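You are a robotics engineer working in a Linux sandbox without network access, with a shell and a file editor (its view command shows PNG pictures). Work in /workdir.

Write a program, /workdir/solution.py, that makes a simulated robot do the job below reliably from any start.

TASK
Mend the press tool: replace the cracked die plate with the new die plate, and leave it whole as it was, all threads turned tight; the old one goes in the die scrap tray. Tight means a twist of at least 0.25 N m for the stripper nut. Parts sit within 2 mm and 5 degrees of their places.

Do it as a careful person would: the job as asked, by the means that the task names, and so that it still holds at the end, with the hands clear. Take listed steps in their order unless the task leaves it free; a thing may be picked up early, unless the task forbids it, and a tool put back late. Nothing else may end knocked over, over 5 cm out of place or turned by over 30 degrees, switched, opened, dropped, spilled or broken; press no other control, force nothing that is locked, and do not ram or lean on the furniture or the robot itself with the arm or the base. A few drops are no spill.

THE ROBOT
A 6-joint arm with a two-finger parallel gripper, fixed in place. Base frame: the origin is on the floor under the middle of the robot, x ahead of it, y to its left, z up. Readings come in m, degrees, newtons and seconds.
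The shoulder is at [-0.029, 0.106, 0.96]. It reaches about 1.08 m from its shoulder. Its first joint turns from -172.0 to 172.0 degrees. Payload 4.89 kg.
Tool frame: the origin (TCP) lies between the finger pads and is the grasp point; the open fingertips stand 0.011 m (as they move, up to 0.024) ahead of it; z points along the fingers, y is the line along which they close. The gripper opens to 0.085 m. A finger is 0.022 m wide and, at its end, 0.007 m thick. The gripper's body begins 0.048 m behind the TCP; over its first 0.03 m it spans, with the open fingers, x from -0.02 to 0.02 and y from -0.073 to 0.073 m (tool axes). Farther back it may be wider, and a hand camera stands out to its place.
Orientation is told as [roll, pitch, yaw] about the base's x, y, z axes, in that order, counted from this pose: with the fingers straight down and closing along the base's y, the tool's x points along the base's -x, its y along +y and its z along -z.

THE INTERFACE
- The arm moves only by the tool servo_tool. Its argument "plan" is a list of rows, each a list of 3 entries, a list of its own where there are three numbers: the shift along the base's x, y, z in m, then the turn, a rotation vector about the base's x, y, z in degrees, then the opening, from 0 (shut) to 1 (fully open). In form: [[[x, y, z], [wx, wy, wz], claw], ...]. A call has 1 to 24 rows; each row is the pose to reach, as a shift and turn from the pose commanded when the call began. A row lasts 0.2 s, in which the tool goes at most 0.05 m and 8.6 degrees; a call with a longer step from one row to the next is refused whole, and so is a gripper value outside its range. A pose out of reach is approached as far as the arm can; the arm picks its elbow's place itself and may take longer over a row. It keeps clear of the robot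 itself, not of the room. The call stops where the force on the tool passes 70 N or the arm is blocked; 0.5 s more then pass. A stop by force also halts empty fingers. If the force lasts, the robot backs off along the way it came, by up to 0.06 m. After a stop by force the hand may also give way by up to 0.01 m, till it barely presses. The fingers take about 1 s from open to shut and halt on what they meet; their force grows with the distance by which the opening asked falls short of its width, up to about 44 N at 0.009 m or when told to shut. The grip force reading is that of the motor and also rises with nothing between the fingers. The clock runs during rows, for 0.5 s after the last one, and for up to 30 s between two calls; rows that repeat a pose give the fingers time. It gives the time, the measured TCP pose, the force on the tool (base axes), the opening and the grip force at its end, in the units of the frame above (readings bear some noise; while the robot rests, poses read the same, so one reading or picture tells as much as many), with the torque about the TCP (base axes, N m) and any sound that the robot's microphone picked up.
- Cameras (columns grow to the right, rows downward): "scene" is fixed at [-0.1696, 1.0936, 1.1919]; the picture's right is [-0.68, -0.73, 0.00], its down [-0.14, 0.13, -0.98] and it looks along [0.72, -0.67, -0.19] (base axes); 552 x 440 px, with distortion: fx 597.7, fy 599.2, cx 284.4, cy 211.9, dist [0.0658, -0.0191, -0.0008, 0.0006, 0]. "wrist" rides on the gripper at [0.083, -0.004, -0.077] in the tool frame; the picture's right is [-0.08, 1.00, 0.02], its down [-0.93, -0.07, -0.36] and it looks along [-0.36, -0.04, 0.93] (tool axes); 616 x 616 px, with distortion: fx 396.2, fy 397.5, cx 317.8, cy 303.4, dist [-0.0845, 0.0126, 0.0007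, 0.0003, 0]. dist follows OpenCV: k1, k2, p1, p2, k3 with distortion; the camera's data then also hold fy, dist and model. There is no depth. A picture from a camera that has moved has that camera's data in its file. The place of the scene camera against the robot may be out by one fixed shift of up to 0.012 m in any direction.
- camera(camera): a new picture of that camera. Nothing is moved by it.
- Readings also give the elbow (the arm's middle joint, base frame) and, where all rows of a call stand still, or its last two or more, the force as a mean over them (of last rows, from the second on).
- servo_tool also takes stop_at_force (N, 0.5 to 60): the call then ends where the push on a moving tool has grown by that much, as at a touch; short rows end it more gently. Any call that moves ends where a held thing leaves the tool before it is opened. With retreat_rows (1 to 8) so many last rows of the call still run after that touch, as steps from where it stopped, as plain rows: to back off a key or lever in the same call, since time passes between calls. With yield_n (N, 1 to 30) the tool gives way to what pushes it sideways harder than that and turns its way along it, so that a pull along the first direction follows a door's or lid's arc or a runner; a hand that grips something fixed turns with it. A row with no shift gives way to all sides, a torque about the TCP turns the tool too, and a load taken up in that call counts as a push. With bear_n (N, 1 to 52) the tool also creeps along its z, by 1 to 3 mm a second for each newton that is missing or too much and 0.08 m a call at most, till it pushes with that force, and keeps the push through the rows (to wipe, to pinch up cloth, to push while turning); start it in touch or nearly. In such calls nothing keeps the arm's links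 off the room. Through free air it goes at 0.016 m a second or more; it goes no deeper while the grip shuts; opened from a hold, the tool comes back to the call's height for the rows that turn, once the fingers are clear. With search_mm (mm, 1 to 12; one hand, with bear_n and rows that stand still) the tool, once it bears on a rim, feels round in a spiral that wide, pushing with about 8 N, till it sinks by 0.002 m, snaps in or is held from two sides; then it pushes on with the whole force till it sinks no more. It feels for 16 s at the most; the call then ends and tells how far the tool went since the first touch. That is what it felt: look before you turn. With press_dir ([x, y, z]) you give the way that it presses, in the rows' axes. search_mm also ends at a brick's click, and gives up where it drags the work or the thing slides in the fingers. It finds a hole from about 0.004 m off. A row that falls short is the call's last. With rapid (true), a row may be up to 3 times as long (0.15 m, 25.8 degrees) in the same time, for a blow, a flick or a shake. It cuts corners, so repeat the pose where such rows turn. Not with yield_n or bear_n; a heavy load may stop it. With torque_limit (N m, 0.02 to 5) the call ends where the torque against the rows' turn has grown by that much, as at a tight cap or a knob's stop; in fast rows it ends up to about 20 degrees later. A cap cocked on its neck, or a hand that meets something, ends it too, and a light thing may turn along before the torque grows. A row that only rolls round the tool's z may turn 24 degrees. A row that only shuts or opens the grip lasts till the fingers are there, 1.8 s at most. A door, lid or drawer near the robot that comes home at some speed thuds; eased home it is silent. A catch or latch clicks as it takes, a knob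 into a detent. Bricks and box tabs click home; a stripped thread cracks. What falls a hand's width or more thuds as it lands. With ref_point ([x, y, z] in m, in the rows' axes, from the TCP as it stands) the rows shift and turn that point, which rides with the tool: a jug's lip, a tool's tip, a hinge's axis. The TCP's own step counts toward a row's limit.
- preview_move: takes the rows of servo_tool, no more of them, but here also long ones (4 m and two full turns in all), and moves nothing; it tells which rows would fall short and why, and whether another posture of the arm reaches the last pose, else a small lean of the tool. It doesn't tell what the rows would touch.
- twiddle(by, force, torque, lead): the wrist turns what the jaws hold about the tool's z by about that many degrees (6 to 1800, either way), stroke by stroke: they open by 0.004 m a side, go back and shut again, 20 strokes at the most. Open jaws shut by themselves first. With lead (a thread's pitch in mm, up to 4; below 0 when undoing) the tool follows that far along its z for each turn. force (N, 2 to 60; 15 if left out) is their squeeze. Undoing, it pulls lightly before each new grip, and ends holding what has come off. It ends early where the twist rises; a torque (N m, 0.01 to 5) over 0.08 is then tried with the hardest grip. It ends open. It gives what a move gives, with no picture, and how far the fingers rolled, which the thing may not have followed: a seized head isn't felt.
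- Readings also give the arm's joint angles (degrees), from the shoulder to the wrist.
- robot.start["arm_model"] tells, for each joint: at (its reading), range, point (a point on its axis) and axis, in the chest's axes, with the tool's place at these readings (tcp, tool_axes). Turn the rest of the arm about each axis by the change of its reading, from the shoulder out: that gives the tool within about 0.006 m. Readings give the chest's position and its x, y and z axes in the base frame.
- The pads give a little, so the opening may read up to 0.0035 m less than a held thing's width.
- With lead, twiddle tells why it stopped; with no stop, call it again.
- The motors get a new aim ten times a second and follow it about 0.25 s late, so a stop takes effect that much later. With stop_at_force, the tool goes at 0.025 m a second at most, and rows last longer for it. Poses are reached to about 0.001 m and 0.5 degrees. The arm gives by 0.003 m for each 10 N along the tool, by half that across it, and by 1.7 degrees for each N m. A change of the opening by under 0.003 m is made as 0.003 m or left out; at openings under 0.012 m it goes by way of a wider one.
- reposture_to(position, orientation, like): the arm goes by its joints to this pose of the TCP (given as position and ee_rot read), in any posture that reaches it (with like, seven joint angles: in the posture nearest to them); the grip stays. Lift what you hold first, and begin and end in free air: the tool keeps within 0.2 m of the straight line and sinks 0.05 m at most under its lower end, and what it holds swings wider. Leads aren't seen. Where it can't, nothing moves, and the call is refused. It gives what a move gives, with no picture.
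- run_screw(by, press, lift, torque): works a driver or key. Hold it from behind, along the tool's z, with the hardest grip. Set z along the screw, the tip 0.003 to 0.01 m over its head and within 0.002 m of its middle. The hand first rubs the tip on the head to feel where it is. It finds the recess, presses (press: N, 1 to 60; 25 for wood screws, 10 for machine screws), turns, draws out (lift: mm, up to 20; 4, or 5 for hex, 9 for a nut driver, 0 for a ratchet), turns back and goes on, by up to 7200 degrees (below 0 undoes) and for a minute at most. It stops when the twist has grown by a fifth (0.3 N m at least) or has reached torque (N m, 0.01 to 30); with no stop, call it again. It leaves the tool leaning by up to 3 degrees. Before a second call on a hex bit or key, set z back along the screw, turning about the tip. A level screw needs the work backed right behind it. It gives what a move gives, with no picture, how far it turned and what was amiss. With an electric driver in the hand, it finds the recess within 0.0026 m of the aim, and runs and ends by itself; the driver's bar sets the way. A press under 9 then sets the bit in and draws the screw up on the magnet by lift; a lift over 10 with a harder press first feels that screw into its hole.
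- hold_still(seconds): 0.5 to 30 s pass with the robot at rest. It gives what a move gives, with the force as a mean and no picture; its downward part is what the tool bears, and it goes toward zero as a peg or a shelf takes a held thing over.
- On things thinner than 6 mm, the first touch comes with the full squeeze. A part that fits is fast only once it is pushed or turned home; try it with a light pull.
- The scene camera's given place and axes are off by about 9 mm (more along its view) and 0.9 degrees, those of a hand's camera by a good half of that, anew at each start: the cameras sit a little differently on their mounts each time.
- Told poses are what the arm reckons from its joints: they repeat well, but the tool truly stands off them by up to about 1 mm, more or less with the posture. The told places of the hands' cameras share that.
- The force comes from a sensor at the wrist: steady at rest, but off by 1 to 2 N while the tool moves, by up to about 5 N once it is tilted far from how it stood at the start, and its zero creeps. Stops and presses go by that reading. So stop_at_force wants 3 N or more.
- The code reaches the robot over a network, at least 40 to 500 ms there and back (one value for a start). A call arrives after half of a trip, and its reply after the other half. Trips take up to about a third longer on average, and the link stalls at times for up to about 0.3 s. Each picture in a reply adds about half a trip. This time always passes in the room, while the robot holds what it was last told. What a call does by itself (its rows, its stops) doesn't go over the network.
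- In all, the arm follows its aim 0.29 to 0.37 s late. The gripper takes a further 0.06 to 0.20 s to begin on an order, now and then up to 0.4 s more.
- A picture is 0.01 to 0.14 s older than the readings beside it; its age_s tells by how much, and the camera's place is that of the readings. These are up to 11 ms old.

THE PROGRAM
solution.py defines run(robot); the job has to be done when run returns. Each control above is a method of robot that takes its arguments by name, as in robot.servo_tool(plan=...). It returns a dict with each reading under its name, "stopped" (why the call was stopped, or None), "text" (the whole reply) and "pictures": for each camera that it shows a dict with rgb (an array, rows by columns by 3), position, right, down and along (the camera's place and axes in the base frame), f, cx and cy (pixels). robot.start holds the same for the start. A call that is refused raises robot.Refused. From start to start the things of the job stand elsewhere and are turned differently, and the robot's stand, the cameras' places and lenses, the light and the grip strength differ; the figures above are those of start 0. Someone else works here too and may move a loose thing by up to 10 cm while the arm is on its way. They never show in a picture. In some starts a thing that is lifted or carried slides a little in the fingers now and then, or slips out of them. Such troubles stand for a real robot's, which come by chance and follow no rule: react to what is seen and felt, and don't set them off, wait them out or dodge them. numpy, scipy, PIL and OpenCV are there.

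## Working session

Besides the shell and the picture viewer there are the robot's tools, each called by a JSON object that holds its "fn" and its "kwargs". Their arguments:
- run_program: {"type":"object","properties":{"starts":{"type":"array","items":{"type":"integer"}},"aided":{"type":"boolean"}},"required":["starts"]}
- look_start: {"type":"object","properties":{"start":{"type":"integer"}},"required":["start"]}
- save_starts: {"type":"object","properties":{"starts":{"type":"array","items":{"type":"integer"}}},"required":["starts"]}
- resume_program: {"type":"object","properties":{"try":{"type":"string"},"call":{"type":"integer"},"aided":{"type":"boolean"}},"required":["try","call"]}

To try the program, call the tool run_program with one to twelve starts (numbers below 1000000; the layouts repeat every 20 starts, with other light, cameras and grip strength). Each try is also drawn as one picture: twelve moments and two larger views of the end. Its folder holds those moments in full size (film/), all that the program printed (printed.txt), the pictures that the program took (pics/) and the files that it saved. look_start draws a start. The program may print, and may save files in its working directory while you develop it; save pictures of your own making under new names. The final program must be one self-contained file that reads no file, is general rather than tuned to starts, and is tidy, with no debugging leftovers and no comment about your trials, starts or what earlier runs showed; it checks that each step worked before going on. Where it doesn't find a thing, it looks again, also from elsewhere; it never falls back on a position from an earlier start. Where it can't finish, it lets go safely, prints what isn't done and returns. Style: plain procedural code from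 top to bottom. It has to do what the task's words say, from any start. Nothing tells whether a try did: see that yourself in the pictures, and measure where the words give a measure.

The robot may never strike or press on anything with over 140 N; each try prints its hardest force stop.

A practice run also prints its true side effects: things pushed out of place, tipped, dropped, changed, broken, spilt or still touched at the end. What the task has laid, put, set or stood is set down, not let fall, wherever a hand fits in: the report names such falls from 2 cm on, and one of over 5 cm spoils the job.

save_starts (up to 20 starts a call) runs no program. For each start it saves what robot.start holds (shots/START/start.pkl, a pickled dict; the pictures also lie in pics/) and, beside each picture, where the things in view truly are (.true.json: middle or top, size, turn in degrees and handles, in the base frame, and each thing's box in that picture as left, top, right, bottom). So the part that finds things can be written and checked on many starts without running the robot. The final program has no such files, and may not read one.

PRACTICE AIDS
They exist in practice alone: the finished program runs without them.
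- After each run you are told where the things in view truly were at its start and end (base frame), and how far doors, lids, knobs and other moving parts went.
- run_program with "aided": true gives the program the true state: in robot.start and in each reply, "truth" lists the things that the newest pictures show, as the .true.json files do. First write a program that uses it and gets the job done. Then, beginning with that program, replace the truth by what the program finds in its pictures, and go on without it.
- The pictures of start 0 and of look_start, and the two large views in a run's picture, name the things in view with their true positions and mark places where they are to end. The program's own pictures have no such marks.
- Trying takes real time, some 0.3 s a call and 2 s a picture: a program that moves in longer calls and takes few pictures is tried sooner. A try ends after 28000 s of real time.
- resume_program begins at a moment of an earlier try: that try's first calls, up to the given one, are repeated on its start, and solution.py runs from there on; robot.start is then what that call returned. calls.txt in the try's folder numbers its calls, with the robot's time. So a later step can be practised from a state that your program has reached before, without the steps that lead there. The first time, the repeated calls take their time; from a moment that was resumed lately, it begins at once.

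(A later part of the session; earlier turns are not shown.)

```bash
cd /workdir && sed -n 861,1270p solution.py
```

```text
    """What sits on the shoe goes along with it."""
    for rider in [other for other in cell.parts if part is cell.shoe and on_posts(cell, other)]:
        rider.pose = pose @ inverse(part.pose) @ rider.pose
    part.pose, part.lost = pose, False


def follow(cell, view, part, allowance=0.0):
    """Check that the part is about where it should be, and correct its pose."""
    trial, others, enough = copy(part), screens(cell, part), GOOD_FIT[part.kind] - allowance
    if part.lost or fit([view], trial, SLIDING, others, (8, 6, 4, 3, 4, 3, 2, 2)) < enough:
        return False
    set_pose(cell, part, trial.pose)
    return True


def laid_down(cell, view, part, top):
    """The pose of rest that looks most like the part's own from the camera."""
    ups = [part.pose[:3, :3] @ tipped(*rest)[2, :3] for rest in RESTS[part.kind]]
    pose = turn(*-lean_onto(max(ups, key=lambda up: up[2]))) @ part.pose
    middle, ray = middle_of(part), middle_of(part) - eye_of(view)
    under = 0 if part.kind in ("shoe", "tray") else top[tuple(cells_of(cell, middle))]
    goal = middle + ray * (middle_of(part, resting(part, pose, cell.bench + under))[2] - middle[2]) / ray[2]
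    return shift(*goal - middle_of(part, pose)) @ pose


def overlaps(part, others):
    """Whether a good share of the part would lie inside the others."""
    points = middle_of(part) + 0.8 * (apply(frame_of(part), corners(part.solids[0])) - middle_of(part))
    inside = np.zeros(len(points), bool)
    for other in others:
        local = apply(inverse(frame_of(other)), points)
        for solid in other.solids:
            inside |= (side_distance(solid, local) < -MM) & (local[:, 2] > solid[5]) & (local[:, 2] < solid[6] - MM)
    return inside.mean() > 0.2


def is_twin(view, part, others):
    """Whether a nut would lie on the line of sight to the other one, and so is only a likeness of that."""
    return any(np.linalg.norm(project(view, middle_of(other)) - project(view, middle_of(part))) < 14
               for other in others if other.kind == part.kind == "nut")


def settle(cell, views, part, others, top, fallen):
    """Fit the part as resting on what is under it, or as leaning where that is clearly better; returns how well."""
    reaches = (8, 5, 3, 2, 2) if part.kind == "nut" else (14, 9, 6, 4, 3, 2, 2)
    leaning, quality = copy(part), 0
    if fallen:
        quality = fit(views, leaning, TUMBLING, others, reaches) - 0.06
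        if part.kind == "nut":    # it is the same any way round its axis, so its y axis can be laid level
            leaning.pose = leaning.pose @ turn(z=np.degrees(np.arctan2(leaning.pose[2, 1], leaning.pose[2, 0])))
        points = outline(leaning)
        around = tuple(cells_of(cell, np.vstack([points + k * (points - middle_of(leaning)) for k in (-0.5, 0.15)])).T)
        support = max(top[around].max(), cell.ground[around].max(), MM * (part.kind == "bolster"))
        quality *= support > 0 and -0.01 < points[:, 2].min() - cell.bench < support + 0.01
        part.pose = laid_down(cell, views[-1], leaning, top)
    stretch = 0.04 * (part.kind == "tray" and part.lost)
    resting_quality = fit(views, part, SLIDING + freedom(stretch=stretch), others, reaches)
    if quality > resting_quality:
        part.pose = leaning.pose
    return max(quality, resting_quality) * (not overlaps(part, others) and not is_twin(views[-1], part, others))


def sightings(cell, view, part, centre, half, fallen):
    """Copies of the part wherever, within half metres of the centre, the picture seems to show it; best first."""
    others, top, found = screens(cell, part), part_heights(cell, part), []
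    attitudes = [(0, 0), (0, 180)][:1 + (part.kind == "plate")]
    if fallen:
        attitudes = [rest for rest in RESTS[part.kind] if min(rest) >= 0] + LEANS[part.kind]
    for attitude in attitudes:
        span = 360 if np.any(np.mod(attitude, 180)) else 1 if part.kind == "nut" else 180
        pose = resting(part, tipped(*attitude), cell.bench)
        poses = [shift(*centre[:2], level) @ turn(z=yaw) @ pose for level in LEVELS[:1 + 2 * fallen]
                 for yaw in range(0, span, 20 if part.kind == "nut" else 8)]
        count = (12 if attitude in RESTS[part.kind] else 4) * (3 if part.kind == "nut" else 1)
        for pose in likely_poses(view, part, poses, half)[:count]:
            trial = copy(part)
            trial.pose = pose
            quality = settle(cell, [view], trial, others, top, fallen)
            if quality > GOOD_FIT[part.kind]:
                found.append((quality, trial))
    return [trial for _, trial in sorted(found, key=lambda entry: -entry[0])]


def search(cell, view, part, centre, half, fallen, finds):
    """Look for the part in the picture and check what is found from near by; returns whether it is now found.

    The best find of each picture is added to finds. Small parts are easily mistaken, so after only a few
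    pictures they have to fit especially well.
    """
    others, top, checked = screens(cell, part), part_heights(cell, part), []
    enough = GOOD_FIT[part.kind] + max(0.18 - 0.025 * len(finds), 0) * bool(LEANS[part.kind])
    finds.append((0, None))
    for sighting in sightings(cell, view, part, centre, half, fallen):
        middle = middle_of(sighting)
        if finds[-1][0] > enough or len(checked) == 2 or any(np.linalg.norm(middle - old) < 0.03 for old in checked):
            continue
        checked.append(middle)
        near = look_at(cell, shift(*-0.04 * facing(middle)[:3, 0]) @ placed(sighting.pose, middle),
                       LOOK_HEIGHT[part.kind])
        trials = [sighting] + sightings(cell, near, part, middle, 0.04, fallen)[:10]
        quality, best = best_of((settle(cell, [view, near], trial, others, top, fallen), trial) for trial in trials)
        finds[-1] = best_of([finds[-1], (min(quality, agreement([near], best, others)), best)])
    quality, best = best_of(finds)
    if quality <= enough:
        return False
    if part.pose is not None and best.pose[:3, 0] @ part.pose[:3, 0] < 0:
        best.pose = best.pose @ turn(z=180)
    set_pose(cell, part, best.pose)
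    part.size = best.size
    return True


def locate(cell, part):
    """Find the part as it lies now, looking ever farther from where it last was, and then near it again."""
    if on_posts(cell, part):
        locate(cell, cell.shoe)
    else:
        look_at(cell, part.pose, LOOK_HEIGHT[part.kind] + 0.05 * part.lost)
    if follow(cell, look(cell), part):
        return
    last = facing(part.pose[:3, 3])
    near = [(0, 0, 0.26), (0, 0.12, 0.2), (0, -0.12, 0.2), (0.1, 0, 0.2), (-0.12, 0, 0.2)]
    far = [(x, y, 0.3) for x, y in ((-0.05, 0.28), (-0.05, -0.28), (-0.25, 0), (-0.15, -0.5), (-0.15, 0.5))]
    finds, views = [], []
    for x, y, height in [(0, 0, None)] + near + far + near:
        centre = apply(last, np.array([x, y, 0]))
        views.append(overlook(cell, centre, height + 0.05 * (part.kind == "bolster")) if height else look(cell))
        if search(cell, views[-1], part, centre, 0.8 * (height or 0.2), bool(LEANS[part.kind]), finds):
            map_ground(cell, views + [look(cell)])
            return
    raise Stuck(f"the {part.name} is not to be found")


# ---------------------------------------------------------------- getting to know the bench

# The press tool from the shoe up: name, kind, colour, shape, and its seat's x and z in mm.
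STACK = (("cracked die plate", "plate", "metal", DIE, 0, 22),
         ("guide plate", "plate", "metal", GUIDE, 0, 36),
         ("stripper plate", "plate", "blue", STRIPPER, 0, 44),
         ("left nut", "nut", "black", NUT, -31, 54),
         ("right nut", "nut", "black", NUT, 31, 54),
         ("punch bolster", "bolster", "red", BOLSTER, 0, 76))
PRESS = sum((moved(solids, x * MM, z * MM) for *_, solids, x, z in reversed(STACK)), ()) + SHOE


def press_in(view, centre, half, scales):
    """The whole press tool, if the picture shows it within half metres of the centre."""
    trials = []
    for scale in scales:
        press = new_part("press tool", "shoe", "red", PRESS, size=scale)
        poses = [shift(*centre) @ turn(z=yaw) for yaw in range(0, 180, 4)]
        for pose in likely_poses(view, press, poses, half)[:6]:
            trial = new_part("press tool", "shoe", "red", PRESS, pose, scale)
            free = freedom((20, 20, 15), (0, 0, 6), scale=0.03 * (len(scales) > 1))
            trials.append((fit([view], trial, free, reaches=(12, 8, 8, 5, 3, 2, 2)), trial))
    quality, press = best_of(trials)
    return press if quality > 0.55 else None


def calibrate(cell, press):
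    """See the press from all round, which gives its pose and size and the camera's true place on the hand.

    Returns the pictures if they agree with one another.
    """
    views, slopes, places = [look(cell)], [], []
    for back, height, yaw in ((0.04, 0.26, 0), (0, 0.19, 90), (0, 0.18, 0), (0, 0.18, -90)):
        hand = within_reach(press.pose @ shift(0, -back, height) @ turn(z=90))
        heading = posture(hand)[1]
        move(cell, [hand @ turn(z=np.clip(yaw, -160 - heading, 160 - heading))])
        views.append(look(cell))
        seen = press_in(views[-1], press.pose[:3, 3], 0.06, press.size[:1])
        if seen:
            slopes.append(np.c_[np.eye(2), -views[-1].hand[:2, :2]])
            places.append(seen.pose[:2, 3])
    if len(places) < 3:
        return None
    x, y, *offset = np.linalg.lstsq(np.vstack(slopes), np.concatenate(places), rcond=None)[0]
    press.pose = placed(press.pose, [x, y, press.pose[2, 3]])
    for view in views:
        view.mount = shift(*offset) @ cell.mount
    free = freedom((10, 10, 15), (0, 0, 3), scale=0.04, camera=(6, 6, 8, 1, 1, 1))
    fit(views, press, free, reaches=(12, 8, 6, 4, 3, 4, 3, 2, 2))
    if min(agreement([view], press) for view in views) < GOOD_FIT["shoe"]:
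        return None
    cell.mount = views[0].mount
    return views


def find_press(cell):
    """Spot the press with the scene camera and measure it with the hand's; returns it and the pictures."""
    picture = cell.robot.start["pictures"]["scene"]
    for x, y in ((0, 0), (-0.06, 0), (0, -0.1), (0, 0.1), (-0.05, -0.25), (-0.05, 0.25)):
        spot = facing(spot_press(make_view(picture, np.eye(4), camera_pose(picture)))) @ shift(x, y)
        move(cell, [within_reach(spot @ shift(-0.09, 0, SURVEY_HEIGHT))])
        press = press_in(look(cell), spot[:3, 3], 0.3, (0.94, 1.0, 1.06))
        if press:
            if press.pose[:2, 1] @ spot[:2, 0] < 0:
                press.pose = press.pose @ turn(z=180)    # its y axis is to point away from the robot
            views = calibrate(cell, press)
            if views:
                return press, views
        picture = cell.robot.camera(camera="scene")["pictures"]["scene"]
    raise Stuck("the press tool is not to be found")


def touch_bench(cell, press, views):
    """Feel the bench's height, which the pictures give only against the camera's."""
    spot = free_spot(cell, 0.06)
    hand = facing(spot) @ shift(z=tip_length(0))
    set_jaws(cell, 0)
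    travel(cell, shift(z=0.035) @ hand)
    if not feel(cell, shift(z=-0.025) @ hand, 4, 0.003):
        raise Stuck("the bench is not where the pictures show it")
    move(cell, [shift(z=0.004) @ hand_of(cell)])
    feel(cell, shift(z=-0.008) @ hand_of(cell), 3.5, 0.001)
    error = hand_of(cell)[2, 3] - hand[2, 3]
    cell.bench = cell.grid[..., 2] = cell.bench + error
    cell.mount, press.pose = shift(z=error) @ cell.mount, shift(z=error) @ press.pose
    for view in views:
        view.mount = cell.mount
    withdraw(cell)


def survey(cell, parts, views):
    """Look over the bench, to the right of the press first, until the parts are found."""
    places = ((0.26, -0.04), (0.05, -0.12), (0.4, -0.1), (-0.25, -0.06), (0.25, -0.22), (0.3, 0.08), (-0.4, -0.1))
    finds = {part.name: [] for part in parts}
    for x, y in 2 * places:
        if any(part.lost for part in parts):
            centre = apply(cell.shoe.pose, np.array([x, y, 0]))
            view = overlook(cell, centre)
            views.append(view)
            map_ground(cell, [view])
            for part in parts:
                if part.lost and search(cell, view, part, centre, 0.36, False, finds[part.name]):
                    views.append(look(cell))
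    for part in parts:
        if part.lost:
            raise Stuck(f"the {part.name} is not to be found")
    map_ground(cell, views)


def get_to_know(cell):
    """Find everything; returns the parts of the stack and the new die plate."""
    press, views = find_press(cell)
    cell.shoe, cell.parts, cell.bench = press, [press], press.pose[2, 3]
    frame = press.pose @ turn(z=90)    # the map's rows follow one another from the bench's front to its back
    cell.grid, cell.grid_axes = apply(frame, level_grid((0, 0), 0.6, GRID_STEP, 0)), frame[:2, :2]
    cell.bare = np.zeros(cell.grid.shape[:2], bool)
    map_ground(cell, views)
    touch_bench(cell, press, views)

    scale = press.size[0]
    cell.shoe = new_part("die shoe", "shoe", "green", SHOE, press.pose, scale)
    stack = []
    for name, kind, colour, solids, x, z in STACK:
        seat = shift(x * MM * scale, 0, z * MM * scale)
        stack.append(new_part(name, kind, colour, solids, press.pose @ seat, scale, seat))
    new_die = new_part("new die plate", "plate", "metal", DIE, None, scale, stack[0].seat)
    cell.tray = new_part("scrap tray", "tray", "red", TRAY)
    cell.parts = [cell.shoe, cell.tray, new_die] + stack
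    survey(cell, [cell.tray, new_die], views)
    return stack, new_die


# ---------------------------------------------------------------- handling

def handles(part):
    """Where the part can be held.

    Each gives its height on the part, its width, how far the tips reach past it, and the spins, pitches and
    slides (mm) of the hand that it allows.
    """
    scale, (_, _, _, half_width, _, bottom, top, _) = part.size[0], part.solids[0]
    middle, width = scale * (bottom + top) / 2, scale * (2 * half_width + BEVEL * MM)
    pitches = [pitch for pitch in range(-180, 180, 15) if pitch]
    if part.kind == "nut":
        yield middle, width, 6.5 * MM, range(0, 360, 30), (0,), (0,)
        yield middle, width, 4 * MM, range(0, 360, 30), pitches, (0,)
        return
    if part.kind == "plate":
        yield middle, width, middle - 1.3 * MM, (0, 180), [0] + pitches, (0, -15, 15, -30, 30)
    else:
        yield middle, width, 14 * MM, (0, 180), (0, -15, 15, -30, 30), (0, -20, 20)
        yield 35 * MM * scale, 22 * MM * scale, 7 * MM, (90, 270), range(-90, 91, 15), (0,)


def square_grips(part):
    """Exact ways to hold the part: how poor the hold is, the part's pose in the hand, and its width there."""
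    for height, width, depth, spins, pitches, slides in handles(part):
        for spin, pitch, slide, lift in product(spins, pitches, slides, (0, 1.5, 3, 5)):
            axes = turn(z=spin) @ turn(y=pitch)
            back = axes[:3, 2]
            if part.kind == "plate" and abs(back[0]) > 0.6 and slide * back[0] < 5:
                continue    # its end would reach into the palm
            if part.kind == "nut" and pitch and lift > 2:
                continue    # it would be squeezed out
            corner = 11 * MM * abs(axes[2, 0])
            tips = shift(slide * MM, 0, height + np.sign(round(back[2], 3)) * (corner - depth))
            hand = shift(*-8 * MM * back[:2]) @ tips @ axes @ shift(z=tip_length(width) + lift * MM)
            poorness = abs(slide) / 15 + lift / 2 + bool(spin % 180) * (0.4 if part.kind == "nut" else 3)
            yield poorness, inverse(hand), width


def rough_grips(part):
    """Ways to seize a plate or bar across its edges, however it leans, just to put it down somewhere better."""
    solid, along = part.solids[0], part.pose[:3, 0]
    section = np.array([(0, side * solid[3], z) for side in (-1, 1) for z in solid[5:7]])
    for slide, spin, roll, lift in product((0, -20, 20, -35, 35), (0, 180), (0, -15, 15, -30, 30), (1.5, 4)):
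        points = apply(frame_of(part), section + [slide * MM, 0, 0])
        axes = turn(z=np.degrees(np.arctan2(along[1], along[0])) + spin) @ turn(x=roll)
        local = (points - points.mean(axis=0)) @ axes[:3, :3]
        width, height = np.ptp(local[:, 1:], axis=0)
        pinched = local[[local[:, 1].argmin(), local[:, 1].argmax()]]
        by_faces = abs(axes[:3, 1] @ part.pose[:3, 2]) > 0.985
        if by_faces or np.ptp(pinched[:, 2]) < 0.65 * width:
            depth = 0.02 - height / 2 if by_faces else height / 2
            hand = placed(axes, points.mean(axis=0)) @ shift(z=tip_length(width) - depth + lift * MM)
            if part.kind == "plate" or not by_faces or abs(slide) > 25:
                askew = 0 if by_faces else np.ptp(pinched[:, 2]) / width
                yield abs(slide) / 15 + lift / 2 + 4 * askew, inverse(hand) @ part.pose, width


def has_room(cell, top, hand, width, spare):
    """Whether the arm can take the pose, and the hand can come and go along its fingers."""
    return (strain(hand) < 1 and hand_room(cell, top, hand, width) > spare
            and hand_room(cell, top, hand @ shift(z=APPROACH), width, (JAW_PLAY,)) > spare)


def open_goals(cell, top, goals, hold, width):
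    """The goals that a part held in this way can be brought to."""
    return [goal for goal in goals if has_room(cell, top, goal @ inverse(hold), width, -2 * MM)]


def best_grip(cell, top, part, goals):
    """The soundest grip that has room and from which the part is easiest to put at one of the goals, if any."""
    widened, options = widen(top, 0.006), []
    grips = [(False, *grip) for grip in square_grips(part)]
    if part.kind != "nut" and abs(part.pose[2, 1]) > 0.1:
        grips += [(True, *grip) for grip in rough_grips(part)]
    for rough, poorness, hold, width in grips:
        hand = part.pose @ inverse(hold)
        if has_room(cell, top, hand, width, 0.5 * MM):
            cramped = hand_room(cell, widened, hand, width, (JAW_PLAY,)) < 0.5 * MM
            tried = sum(distance(hand, earlier) < 0.008 for earlier in part.blocked)
            ends = np.array(goals) @ inverse(hold)
            later = 50 if rough else min(tilt_of(end) / 10 + min(strain(end), 2) for end in ends)
            cost = poorness + strain(hand) + tilt_of(hand) / 40 + 3 * cramped + 6 * tried + later
            if tried < 2:
                options.append(SimpleNamespace(cost=cost, hand=hand, hold=hold, width=width, rough=rough))
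    options.sort(key=lambda grip: grip.cost)
    direct = (grip for grip in options if grip.cost < options[0].cost + 3
              and open_goals(cell, top, goals, grip.hold, grip.width))
    return next(direct, options[0] if options else None)


def best_goal(cell, goals):
    """The goal that is easiest with the load held as it is, if the hand has room at any."""
    hold, here = cell.load.hold, hand_of(cell)

    def effort(goal):
        return strain(goal @ inverse(hold)) + np.linalg.norm(turn_between(here @ hold, goal)) / 120

    return min(open_goals(cell, heights(cell, cell.load), goals, hold, cell.reading["opening"]),
               key=effort, default=None)


def withdraw(cell):
    """Take the empty hand up out of the way and open it."""
    hand = hand_of(cell) @ shift(z=APPROACH)
    high = at_height(hand, max(hand[2, 3], cell.bench + 0.16))
    move(cell, [hand, within_reach(high), within_reach(placed(turn(z=yaw_of(high)), high[:3, 3]))], 0.02)
    set_jaws(cell, FULL_OPENING)


def release(cell, play=JAW_PLAY):
    cell.load = None
    set_jaws(cell, cell.reading["opening"] + play)


def drag(cell, part):
    """Draw a part that the fingers cannot get round into the open, with the shut fingertips on top of it."""
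    top, points = heights(cell, part), outline(part)
    spot = middle_of(part) + [0, 0, part.size[2] * np.ptp(part.solids[0][5:7]) / 2]
    hands = [facing(spot) @ turn(y=-lean) @ turn(z=yaw) @ shift(z=tip_length(0))
             for lean in (0, 20, 40) for yaw in range(0, 360, 180 if lean else 30)]
    hands = [hand for hand in hands if strain(hand) < 1 and hand_room(cell, top, hand, 0) > -3 * MM]
    if not hands:
        raise Stuck(f"the fingers cannot get at the {part.name}")
    hand, crowding = min(hands, key=lambda hand: strain(hand) + tilt_of(hand)), widen(top, 0.03)

    def trouble(step):
        met = [(top[tuple(cells_of(cell, points + k * step).T)] > points[:, 2] - cell.bench + 0.003).mean()
               for k in (0.2, 0.5, 1)]
        crowded = crowding[tuple(cells_of(cell, points + step).T)].mean()
        return sum(met) + 5 * crowded + (strain(shift(*step) @ hand) > 1)

    step = min((0.06 * (facing(spot) @ turn(z=angle))[:3, 0] for angle in range(180, 540, 15)), key=trouble)
    set_jaws(cell, 0)
    travel(cell, shift(z=0.03) @ hand)
    if not feel(cell, shift(z=-0.008) @ hand, 5, 0.004):
        raise Mishap("it is not under the fingers")
    servo(cell, line(hand_of(cell), shift(*step) @ hand_of(cell), 0.003), bear_n=14, press_dir=[0, 0, -1])
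    part.pose, part.lost = shift(*step) @ part.pose, True


def turn_nut(cell, nut, angle, torque):
    """Twiddle the nut and see how high it then stands; returns why the twiddling stopped, if it did."""
    cell.load = None
    lead = THREAD_PITCH if angle > 0 else -THREAD_PITCH
```

```bash
cd /workdir && sed -n 1271,1700p solution.py
```

```text
    stopped = note(cell, cell.robot.twiddle(by=angle, force=30, torque=torque, lead=lead))
    if "still held" in stopped:
        cell.load, cell.claw = nut, 0.0
        return stopped
    cell.claw = cell.reading["opening"] / FULL_OPENING
    if cell.reading["opening"] < 0.015:
        raise Mishap("it is not between the fingers")
    view, seen = look(cell), copy(nut)
    nut.pose = seen.pose = view.hand @ nut.hold
    if fit([view], seen, freedom((1, 1.5, 4)), (), (12, 8, 5, 3, 2), view.hand) > 0.5:
        nut.pose = seen.pose
    return stopped


def is_down(cell, nut):
    return nut.pose[2, 3] - seat_of(cell, nut)[2, 3] < 3.5 * MM


def held_fast(cell, angle=0):
    """Whether the nut withstands a light, lasting pull, also while it is undone by the angle."""
    if not feel(cell, shift(z=0.012) @ hand_of(cell), 4, 0.0012):
        return False
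    pulled, lead = shift(z=2.5 * MM) @ hand_of(cell), THREAD_PITCH * MM * angle / 360
    angles = [0] * 4 + list(range(0, angle, 15)) + [angle] * 2
    servo(cell, [pulled @ turn(z=step) for step in angles], **{"torque_limit": RUNNING_TWIST} if angle else {})
    if pulled[2, 3] - hand_of(cell)[2, 3] < 1.2 * MM - lead / 2:
        return False
    servo(cell, [shift(z=lead - 2.5 * MM) @ hand_of(cell)])
    return True


def unscrew(cell, nut):
    """The shoe stands loose and would turn along, so only the short stroke that loosens the nut is hard.

    The last turns are made under a pull, which keeps the nut from jamming where its thread ends.
    """
    for _ in range(20):
        if not is_down(cell, nut):
            hand = at_height(hand_of(cell), nut.pose[2, 3] - nut.hold[2, 3])
            move(cell, [hand @ turn(z=-30 - posture(hand)[1])])
            set_jaws(cell, 0)
            cell.load = nut
            if held_fast(cell, 175):
                nut.pose = hand_of(cell) @ nut.hold
                release(cell, 0.012)
        elif turn_nut(cell, nut, -360, RUNNING_TWIST) and not cell.load:
            turn_nut(cell, nut, -20, 1.5)
        if cell.load:
            return
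    raise Mishap("it does not come off its stud")


def start_thread(cell, goal):
    """Turn the nut on its stud, without letting go, until a pull shows that the thread has caught it."""
    nut, above = cell.load, hand_of(cell)
    for x, y in ((0, 0), (1.4, 0), (-1.4, 0), (0, 1.4), (0, -1.4)):
        lower(cell, goal @ shift(x * MM, y * MM), 6)
        servo(cell, [hand_of(cell) @ turn(z=-angle) for angle in range(15, 121, 15)],
              bear_n=8, torque_limit=RUNNING_TWIST)
        nut.pose = hand_of(cell) @ nut.hold
        if held_fast(cell):
            if not is_down(cell, nut):
                return
            release(cell)
            raise Mishap("it has sunk past its thread")
        move(cell, [at_height(hand_of(cell), above[2, 3]), above])
    raise Mishap("its thread does not catch")


def surely_tight(twists):
    """Whether the twist has passed the one asked for by a good margin, or else many times."""
    return np.mean(twists[-2:]) > TIGHT_TWIST + 0.1 or np.greater(twists, TIGHT_TWIST).sum() >= 10


def tighten(cell, nut):
    """Run the nut down, then turn it on by a few degrees at a time while the wrist measures the twist.

    For that the jaws stand across the shoe, clear of the pillars, and bear down so that the shoe stays put.
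    """
    if not any(turn_nut(cell, nut, 1800, RUNNING_TWIST) and is_down(cell, nut) for _ in range(7)):
        raise Mishap("it does not run down its stud")
    nut.pose, twists = seat_of(cell, nut), [0]
    for _ in range(3):
        hand = easier_way_round(placed(nut.pose @ turn(z=23), hand_of(cell)[:3, 3]))
        move(cell, [hand, at_height(hand, nut.pose[2, 3] + 7 * MM + tip_length(0))])
        zero = cell.reading["moment"][2]
        set_jaws(cell, 0)
        servo(cell, [shift(z=-4 * MM) @ hand_of(cell)])
        for _ in range(23):
            if not surely_tight(twists):
                servo(cell, [hand_of(cell) @ turn(z=-2)])
                twists.append(cell.reading["moment"][2] - zero)
        release(cell, 0.012)
        if surely_tight(twists):
            break
    if max(twists) < TIGHT_TWIST + 0.02:
        raise Mishap("it does not come tight")
    print(f"The {nut.name} is tight: it took {max(twists):.2f} N m.")


def lift_free(cell):
    """Draw the load straight up, off its studs or pillars if it is on them."""
    part = cell.load
    part.pose = hand_of(cell) @ part.hold
    post_top = cell.bench + part.size[2] * (PILLAR_TOP if part.kind == "bolster" else STUD_TOP) * MM
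    goal = shift(z=max(post_top - part.pose[2, 3], 0) * on_posts(cell, part) + 0.006) @ hand_of(cell)
    if feel(cell, goal, 20) or hand_of(cell)[2, 3] < goal[2, 3] - 0.004:
        raise Mishap("it sticks")


def pick(cell, part, grip):
    """Take the part from where it was just seen and lift it free."""
    set_jaws(cell, grip.width + JAW_PLAY)
    above = grip.hand @ shift(z=APPROACH)
    travel(cell, above)
    if move(cell, [above, grip.hand], 0.005, stop_at_force=6) and distance(hand_of(cell), grip.hand) > 2.5 * MM:
        part.blocked.append(grip.hand)
        raise Mishap("the fingers met something on the way")
    part.hold = grip.hold
    align(cell, grip.hand)
    if part.kind == "nut" and on_posts(cell, part):
        unscrew(cell, part)
    else:
        set_jaws(cell, 0)
    if abs(cell.reading["opening"] + MM - grip.width) > (0.3 * grip.width if grip.rough else 3 * MM):
        cell.load = None
        raise Mishap("the fingers did not shut on it")
    if part.kind == "nut":    # it is the same any way round its axis, so its y axis can be the hand's
        part.hold = part.hold @ turn(z=np.degrees(np.arctan2(-part.hold[1, 0], part.hold[1, 1])))
    cell.load = part
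    view = look(cell)
    free = freedom((0, 1, 1)) if part.kind == "nut" else freedom((3, 1, 0), (0, 0, 1))
    if fit([view], part, free, axes=view.hand) > 0.5:
        part.hold = inverse(view.hand) @ part.pose
    lift_free(cell)


def check_hold(cell):
    """See how the load sits between the fingers now. If it has slid, that is most likely straight down."""
    view, part, reaches, pads = look(cell), cell.load, (14, 10, 6, 4, 3, 2), shift(z=-0.016)
    quality = fit([view], part, freedom((0, 0, 5), (0, 3 * (part.kind != "nut"), 0)), (), reaches, view.hand)
    trials = [(quality + 0.1, part.pose)]
    for drop, pitch in product((0, 0.005, 0.01), (0, -12, 12)):
        part.pose = view.hand @ pads @ turn(y=pitch) @ inverse(pads) @ shift(z=-drop) @ part.hold
        quality = fit([view], part, freedom((5, 0.4, 5), (0.5, 3, 0.5)), (), reaches, view.hand)
        trials.append((quality, part.pose))
    quality, pose = best_of(trials)
    if quality > 0.55:
        part.hold = inverse(view.hand) @ pose


def carry(cell, goal):
    """Bring the load over its goal."""
    travel(cell, goal @ inverse(cell.load.hold))
    check_hold(cell)


def lower(cell, goal, force):
    """Let the load straight down onto the goal until it bears; returns how far above it that is."""
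    hand = goal @ inverse(cell.load.hold)
    align(cell, at_height(hand, hand_of(cell)[2, 3]))
    if not feel(cell, shift(z=-0.01) @ hand, force, 0.0025):
        raise Mishap("nothing bears it where it was to rest")
    return hand_of(cell)[2, 3] - hand[2, 3]


def set_down(cell, goal):
    part = cell.load
    carry(cell, goal)
    short = lower(cell, goal, 7 if part.kind == "bolster" else 5)
    if short > (0.012 if part.kind == "bolster" else 0.006):
        raise Mishap("something is in the way")
    release(cell)
    part.pose = shift(z=max(short, 0)) @ goal if part.kind == "bolster" else goal


def slide_home(cell, goal):
    """Let a plate or the bolster down its posts. If it hangs on them, push gently, then feel round for the way."""
    part = cell.load

    def short():
        return (hand_of(cell) @ part.hold)[2, 3] - goal[2, 3]

    lower(cell, goal, 8)
    for options in ({}, {"search_mm": 2}, {"search_mm": 3}):
        if short() > 2 * MM:
            check_hold(cell)    # it may only have slid in the fingers
        if short() > 2 * MM:
            servo(cell, [hand_of(cell)] * 6, bear_n=10, **options)
            feel(cell, shift(z=-short() - 0.005) @ hand_of(cell), 8, 0.0025)
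    if short() > 2 * MM:
        raise Mishap("it does not go down onto its seat")
    part.pose = goal
    release(cell)


def fit_on_press(cell, goal):
    """Thread the load onto its studs or pillars and bring it home."""
    part, shoe = cell.load, cell.shoe
    seat = inverse(shoe.pose) @ goal
    carry(cell, goal)
    if part.kind != "bolster" and not follow(cell, look(cell), shoe, 0.15):    # the bolster hides the shoe
        locate(cell, shoe)
        carry(cell, shoe.pose @ seat)
    goal = shoe.pose @ seat
    if tilt_of(part.hold) > (4 if part.kind == "nut" else 12):
        raise Mishap("it has tipped in the fingers")
    if part.kind == "nut":
        start_thread(cell, goal)
        tighten(cell, part)
    else:
        slide_home(cell, goal)


def poses_at(cell, part, spot, attitude):
    """The part in that attitude on the bench at the spot, facing all ways."""
    poses = [turn(z=yaw_of(cell.shoe.pose) + yaw) @ attitude for yaw in range(0, 360, 30)]
    return [resting(part, shift(*spot - middle_of(part, pose)) @ pose, cell.bench) for pose in poses]


def across_tray(cell, bolster):
    """The bolster, whose punch sticks out below, can wait upright across the tray's rim, where its ends have room."""
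    rim = cell.tray.size[2] * TRAY[0][6] - bolster.size[2] * BOLSTER[0][5]
    top, body = widen(heights(cell, bolster), 0.01), bolster.size * corners(BOLSTER[0])
    poses = [cell.tray.pose @ shift(x, y, rim) @ turn(z=90) for x, y in product((0, -0.04, 0.04), (0, -0.012, 0.012))]
    pose = max(poses, key=lambda pose: min(headroom(cell, top, apply(pose, body)), -2 * MM))
    return [pose, pose @ turn(z=180)]


def put_aside(cell):
    """Set the load down in the way from which the next grip gets it most nearly right way up."""
    part, top, width = cell.load, heights(cell, cell.load), cell.reading["opening"]
    room = np.hypot(*part.solids[0][2:4]) + 0.02
    spot = free_spot(cell, max(room, 0.06 if tilt_of(part.hold) < 20 else 0.11), part)
    upright = across_tray(cell, part) if part.kind == "bolster" else poses_at(cell, part, spot, turn())
    rests = [pose for rest in RESTS[part.kind][1:] for pose in poses_at(cell, part, spot, tipped(*rest))]
    hanging = sorted((turn(x=roll) @ part.hold for roll in ((-40, 40) if width < 0.018 else (0,))), key=tilt_of)

    def next_cost(goal):
        there = copy(part)
        there.pose = goal
        grip = best_grip(cell, top, there, upright)
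        return (grip.cost if grip else 99) + tilt_of(goal @ inverse(part.hold)) / 40

    for number, goals in enumerate([upright, rests] + [poses_at(cell, part, spot, way) for way in hanging]):
        goals = open_goals(cell, top, goals, part.hold, width)
        if goals:
            set_down(cell, min(goals, key=next_cost) if number else best_goal(cell, goals))
            part.lost = number > 1
            return
    raise Mishap("there is nowhere to put it")


def let_go(cell):
    """End up with an empty hand in free air, whatever happened."""
    with suppress(Mishap, Stuck, cell.robot.Refused):
        if cell.load:
            lift_free(cell)
            put_aside(cell)
    with suppress(Mishap, cell.robot.Refused):
        if cell.load:
            feel(cell, at_height(hand_of(cell), cell.bench + 0.015), 6)
    with suppress(Mishap, cell.robot.Refused):
        if cell.claw == 0:
            release(cell)
        withdraw(cell)


# ---------------------------------------------------------------- the job

def all_in_place(cell, view):
    """Whether the loose parts that lie in full view are where they were last seen."""
    loose = [part for part in cell.parts if part is not cell.shoe and not on_posts(cell, part)]
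    shown = [part for part in loose if in_sight(view, outline(part), screens(cell, part)).mean() > 0.7]
    return all(follow(cell, view, copy(part)) for part in shown)


def check_loose_parts(cell, centre, radius, without=None):
    """See again what lies round a place where things may have been struck or moved."""
    for part in others_than(cell, without):
        if gap(part.pose, centre) < radius and not on_posts(cell, part):
            with suppress(Stuck):    # it may only be covered for now
                locate(cell, part)


def clear_spot(cell, part):
    """A free spot on the bench; a fresh picture shows that nothing has been put there."""
    for _ in range(4):
        spot = free_spot(cell, 0.055 if part.kind == "nut" else 0.075)
        view = overlook(cell, spot, 0.2)
        strength = top_view(view, level_grid(spot, 0.036, GRID_STEP, cell.bench))[1]
        if (strength > 22).sum() < 8 and all_in_place(cell, view):
            return spot
        check_loose_parts(cell, shift(*spot), 0.3)
        if (strength > 22).sum() >= 8:
            cell.ground[tuple(cells_of(cell, spot))] = MM
    raise Stuck("there is no free spot on the bench")


def goals_at(cell, part, place):
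    """The poses that the part may take at the place: "press", "tray" or "aside"."""
    if place == "press":
        locate(cell, cell.shoe)
        seat = seat_of(cell, part)
        return [seat, seat @ turn(z=180)] if part.kind == "nut" or part.solids is DIE else [seat]
    if place == "aside" and part.kind != "bolster":
        return poses_at(cell, part, clear_spot(cell, part), turn())
    tray = cell.tray
    locate(cell, tray)
    if place == "aside":
        return across_tray(cell, part)
    return [resting(part, tray.pose @ turn(z=yaw) @ turn(y=face), cell.bench + TRAY_FLOOR)
            for yaw in (0, 180) for face in (0, 180)]


def try_to_bring(cell, part, place):
    """One go at moving the part; returns whether it is then seen at the place."""
    if part.lost:
        locate(cell, part)
        check_loose_parts(cell, part.pose, 0.2, part)
    goals = goals_at(cell, part, place)
    locate(cell, part)
    grip, goal = best_grip(cell, heights(cell, part), part, goals), None
    if grip is None:
        drag(cell, part)
    else:
        pick(cell, part, grip)
        if not grip.rough and (place != "press" or tilt_of(grip.hold) < 10):
            goal = best_goal(cell, goals)
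        if goal is None:
            put_aside(cell)
        elif place == "press":
            fit_on_press(cell, goal)
        else:
            set_down(cell, goal)
    withdraw(cell)
    if goal is None:
        return False
    locate(cell, part)
    if place == "press":
        return distance(part.pose, seat_of(cell, part)) < 2 * MM and tilt_of(part.pose) < 3
    if place == "aside":
        return distance(part.pose, goal) < 0.015
    locate(cell, cell.tray)
    return gap(part.pose, cell.tray.pose) < 0.02 and abs(part.pose[2, 2]) > 0.97


def bring(cell, part, place):
    for _ in range(12):
        try:
            if try_to_bring(cell, part, place):
                return
        except (Mishap, cell.robot.Refused) as mishap:
            print(f"The {part.name}: {mishap}.")
            let_go(cell)
            part.lost = True
    raise Stuck(f"the {part.name} went wrong too often")


def run(robot):
    cell = SimpleNamespace(robot=robot, reading=robot.start, claw=1.0, load=None, view=None)
    cell.told_mount = cell.mount = inverse(hand_of(cell)) @ camera_pose(robot.start["pictures"]["wrist"])
    steps = None
    try:
        (cracked, *upper), new_die = get_to_know(cell)
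        steps = [(part, "aside") for part in upper[::-1] + [cracked]]
        steps += [(part, "press") for part in [new_die] + upper] + [(cracked, "tray")]
        while steps:
            bring(cell, *steps[0])
            steps.pop(0)
        print("The press tool is mended and the cracked die plate is in the scrap tray.")
    except (Stuck, Mishap, robot.Refused) as trouble:
        if steps:
            let_go(cell)
        left = "; ".join(f"{part.name} to {place}" for part, place in steps) if steps else "the whole job"
        print(f"Stopped: {trouble}. Not done: {left}.")
```

```bash
cd /workdir && rm -rf src_v6 && cp -r src src_v6 && cp solution.py dev/final_v6.py
```

```text
(no output)
```

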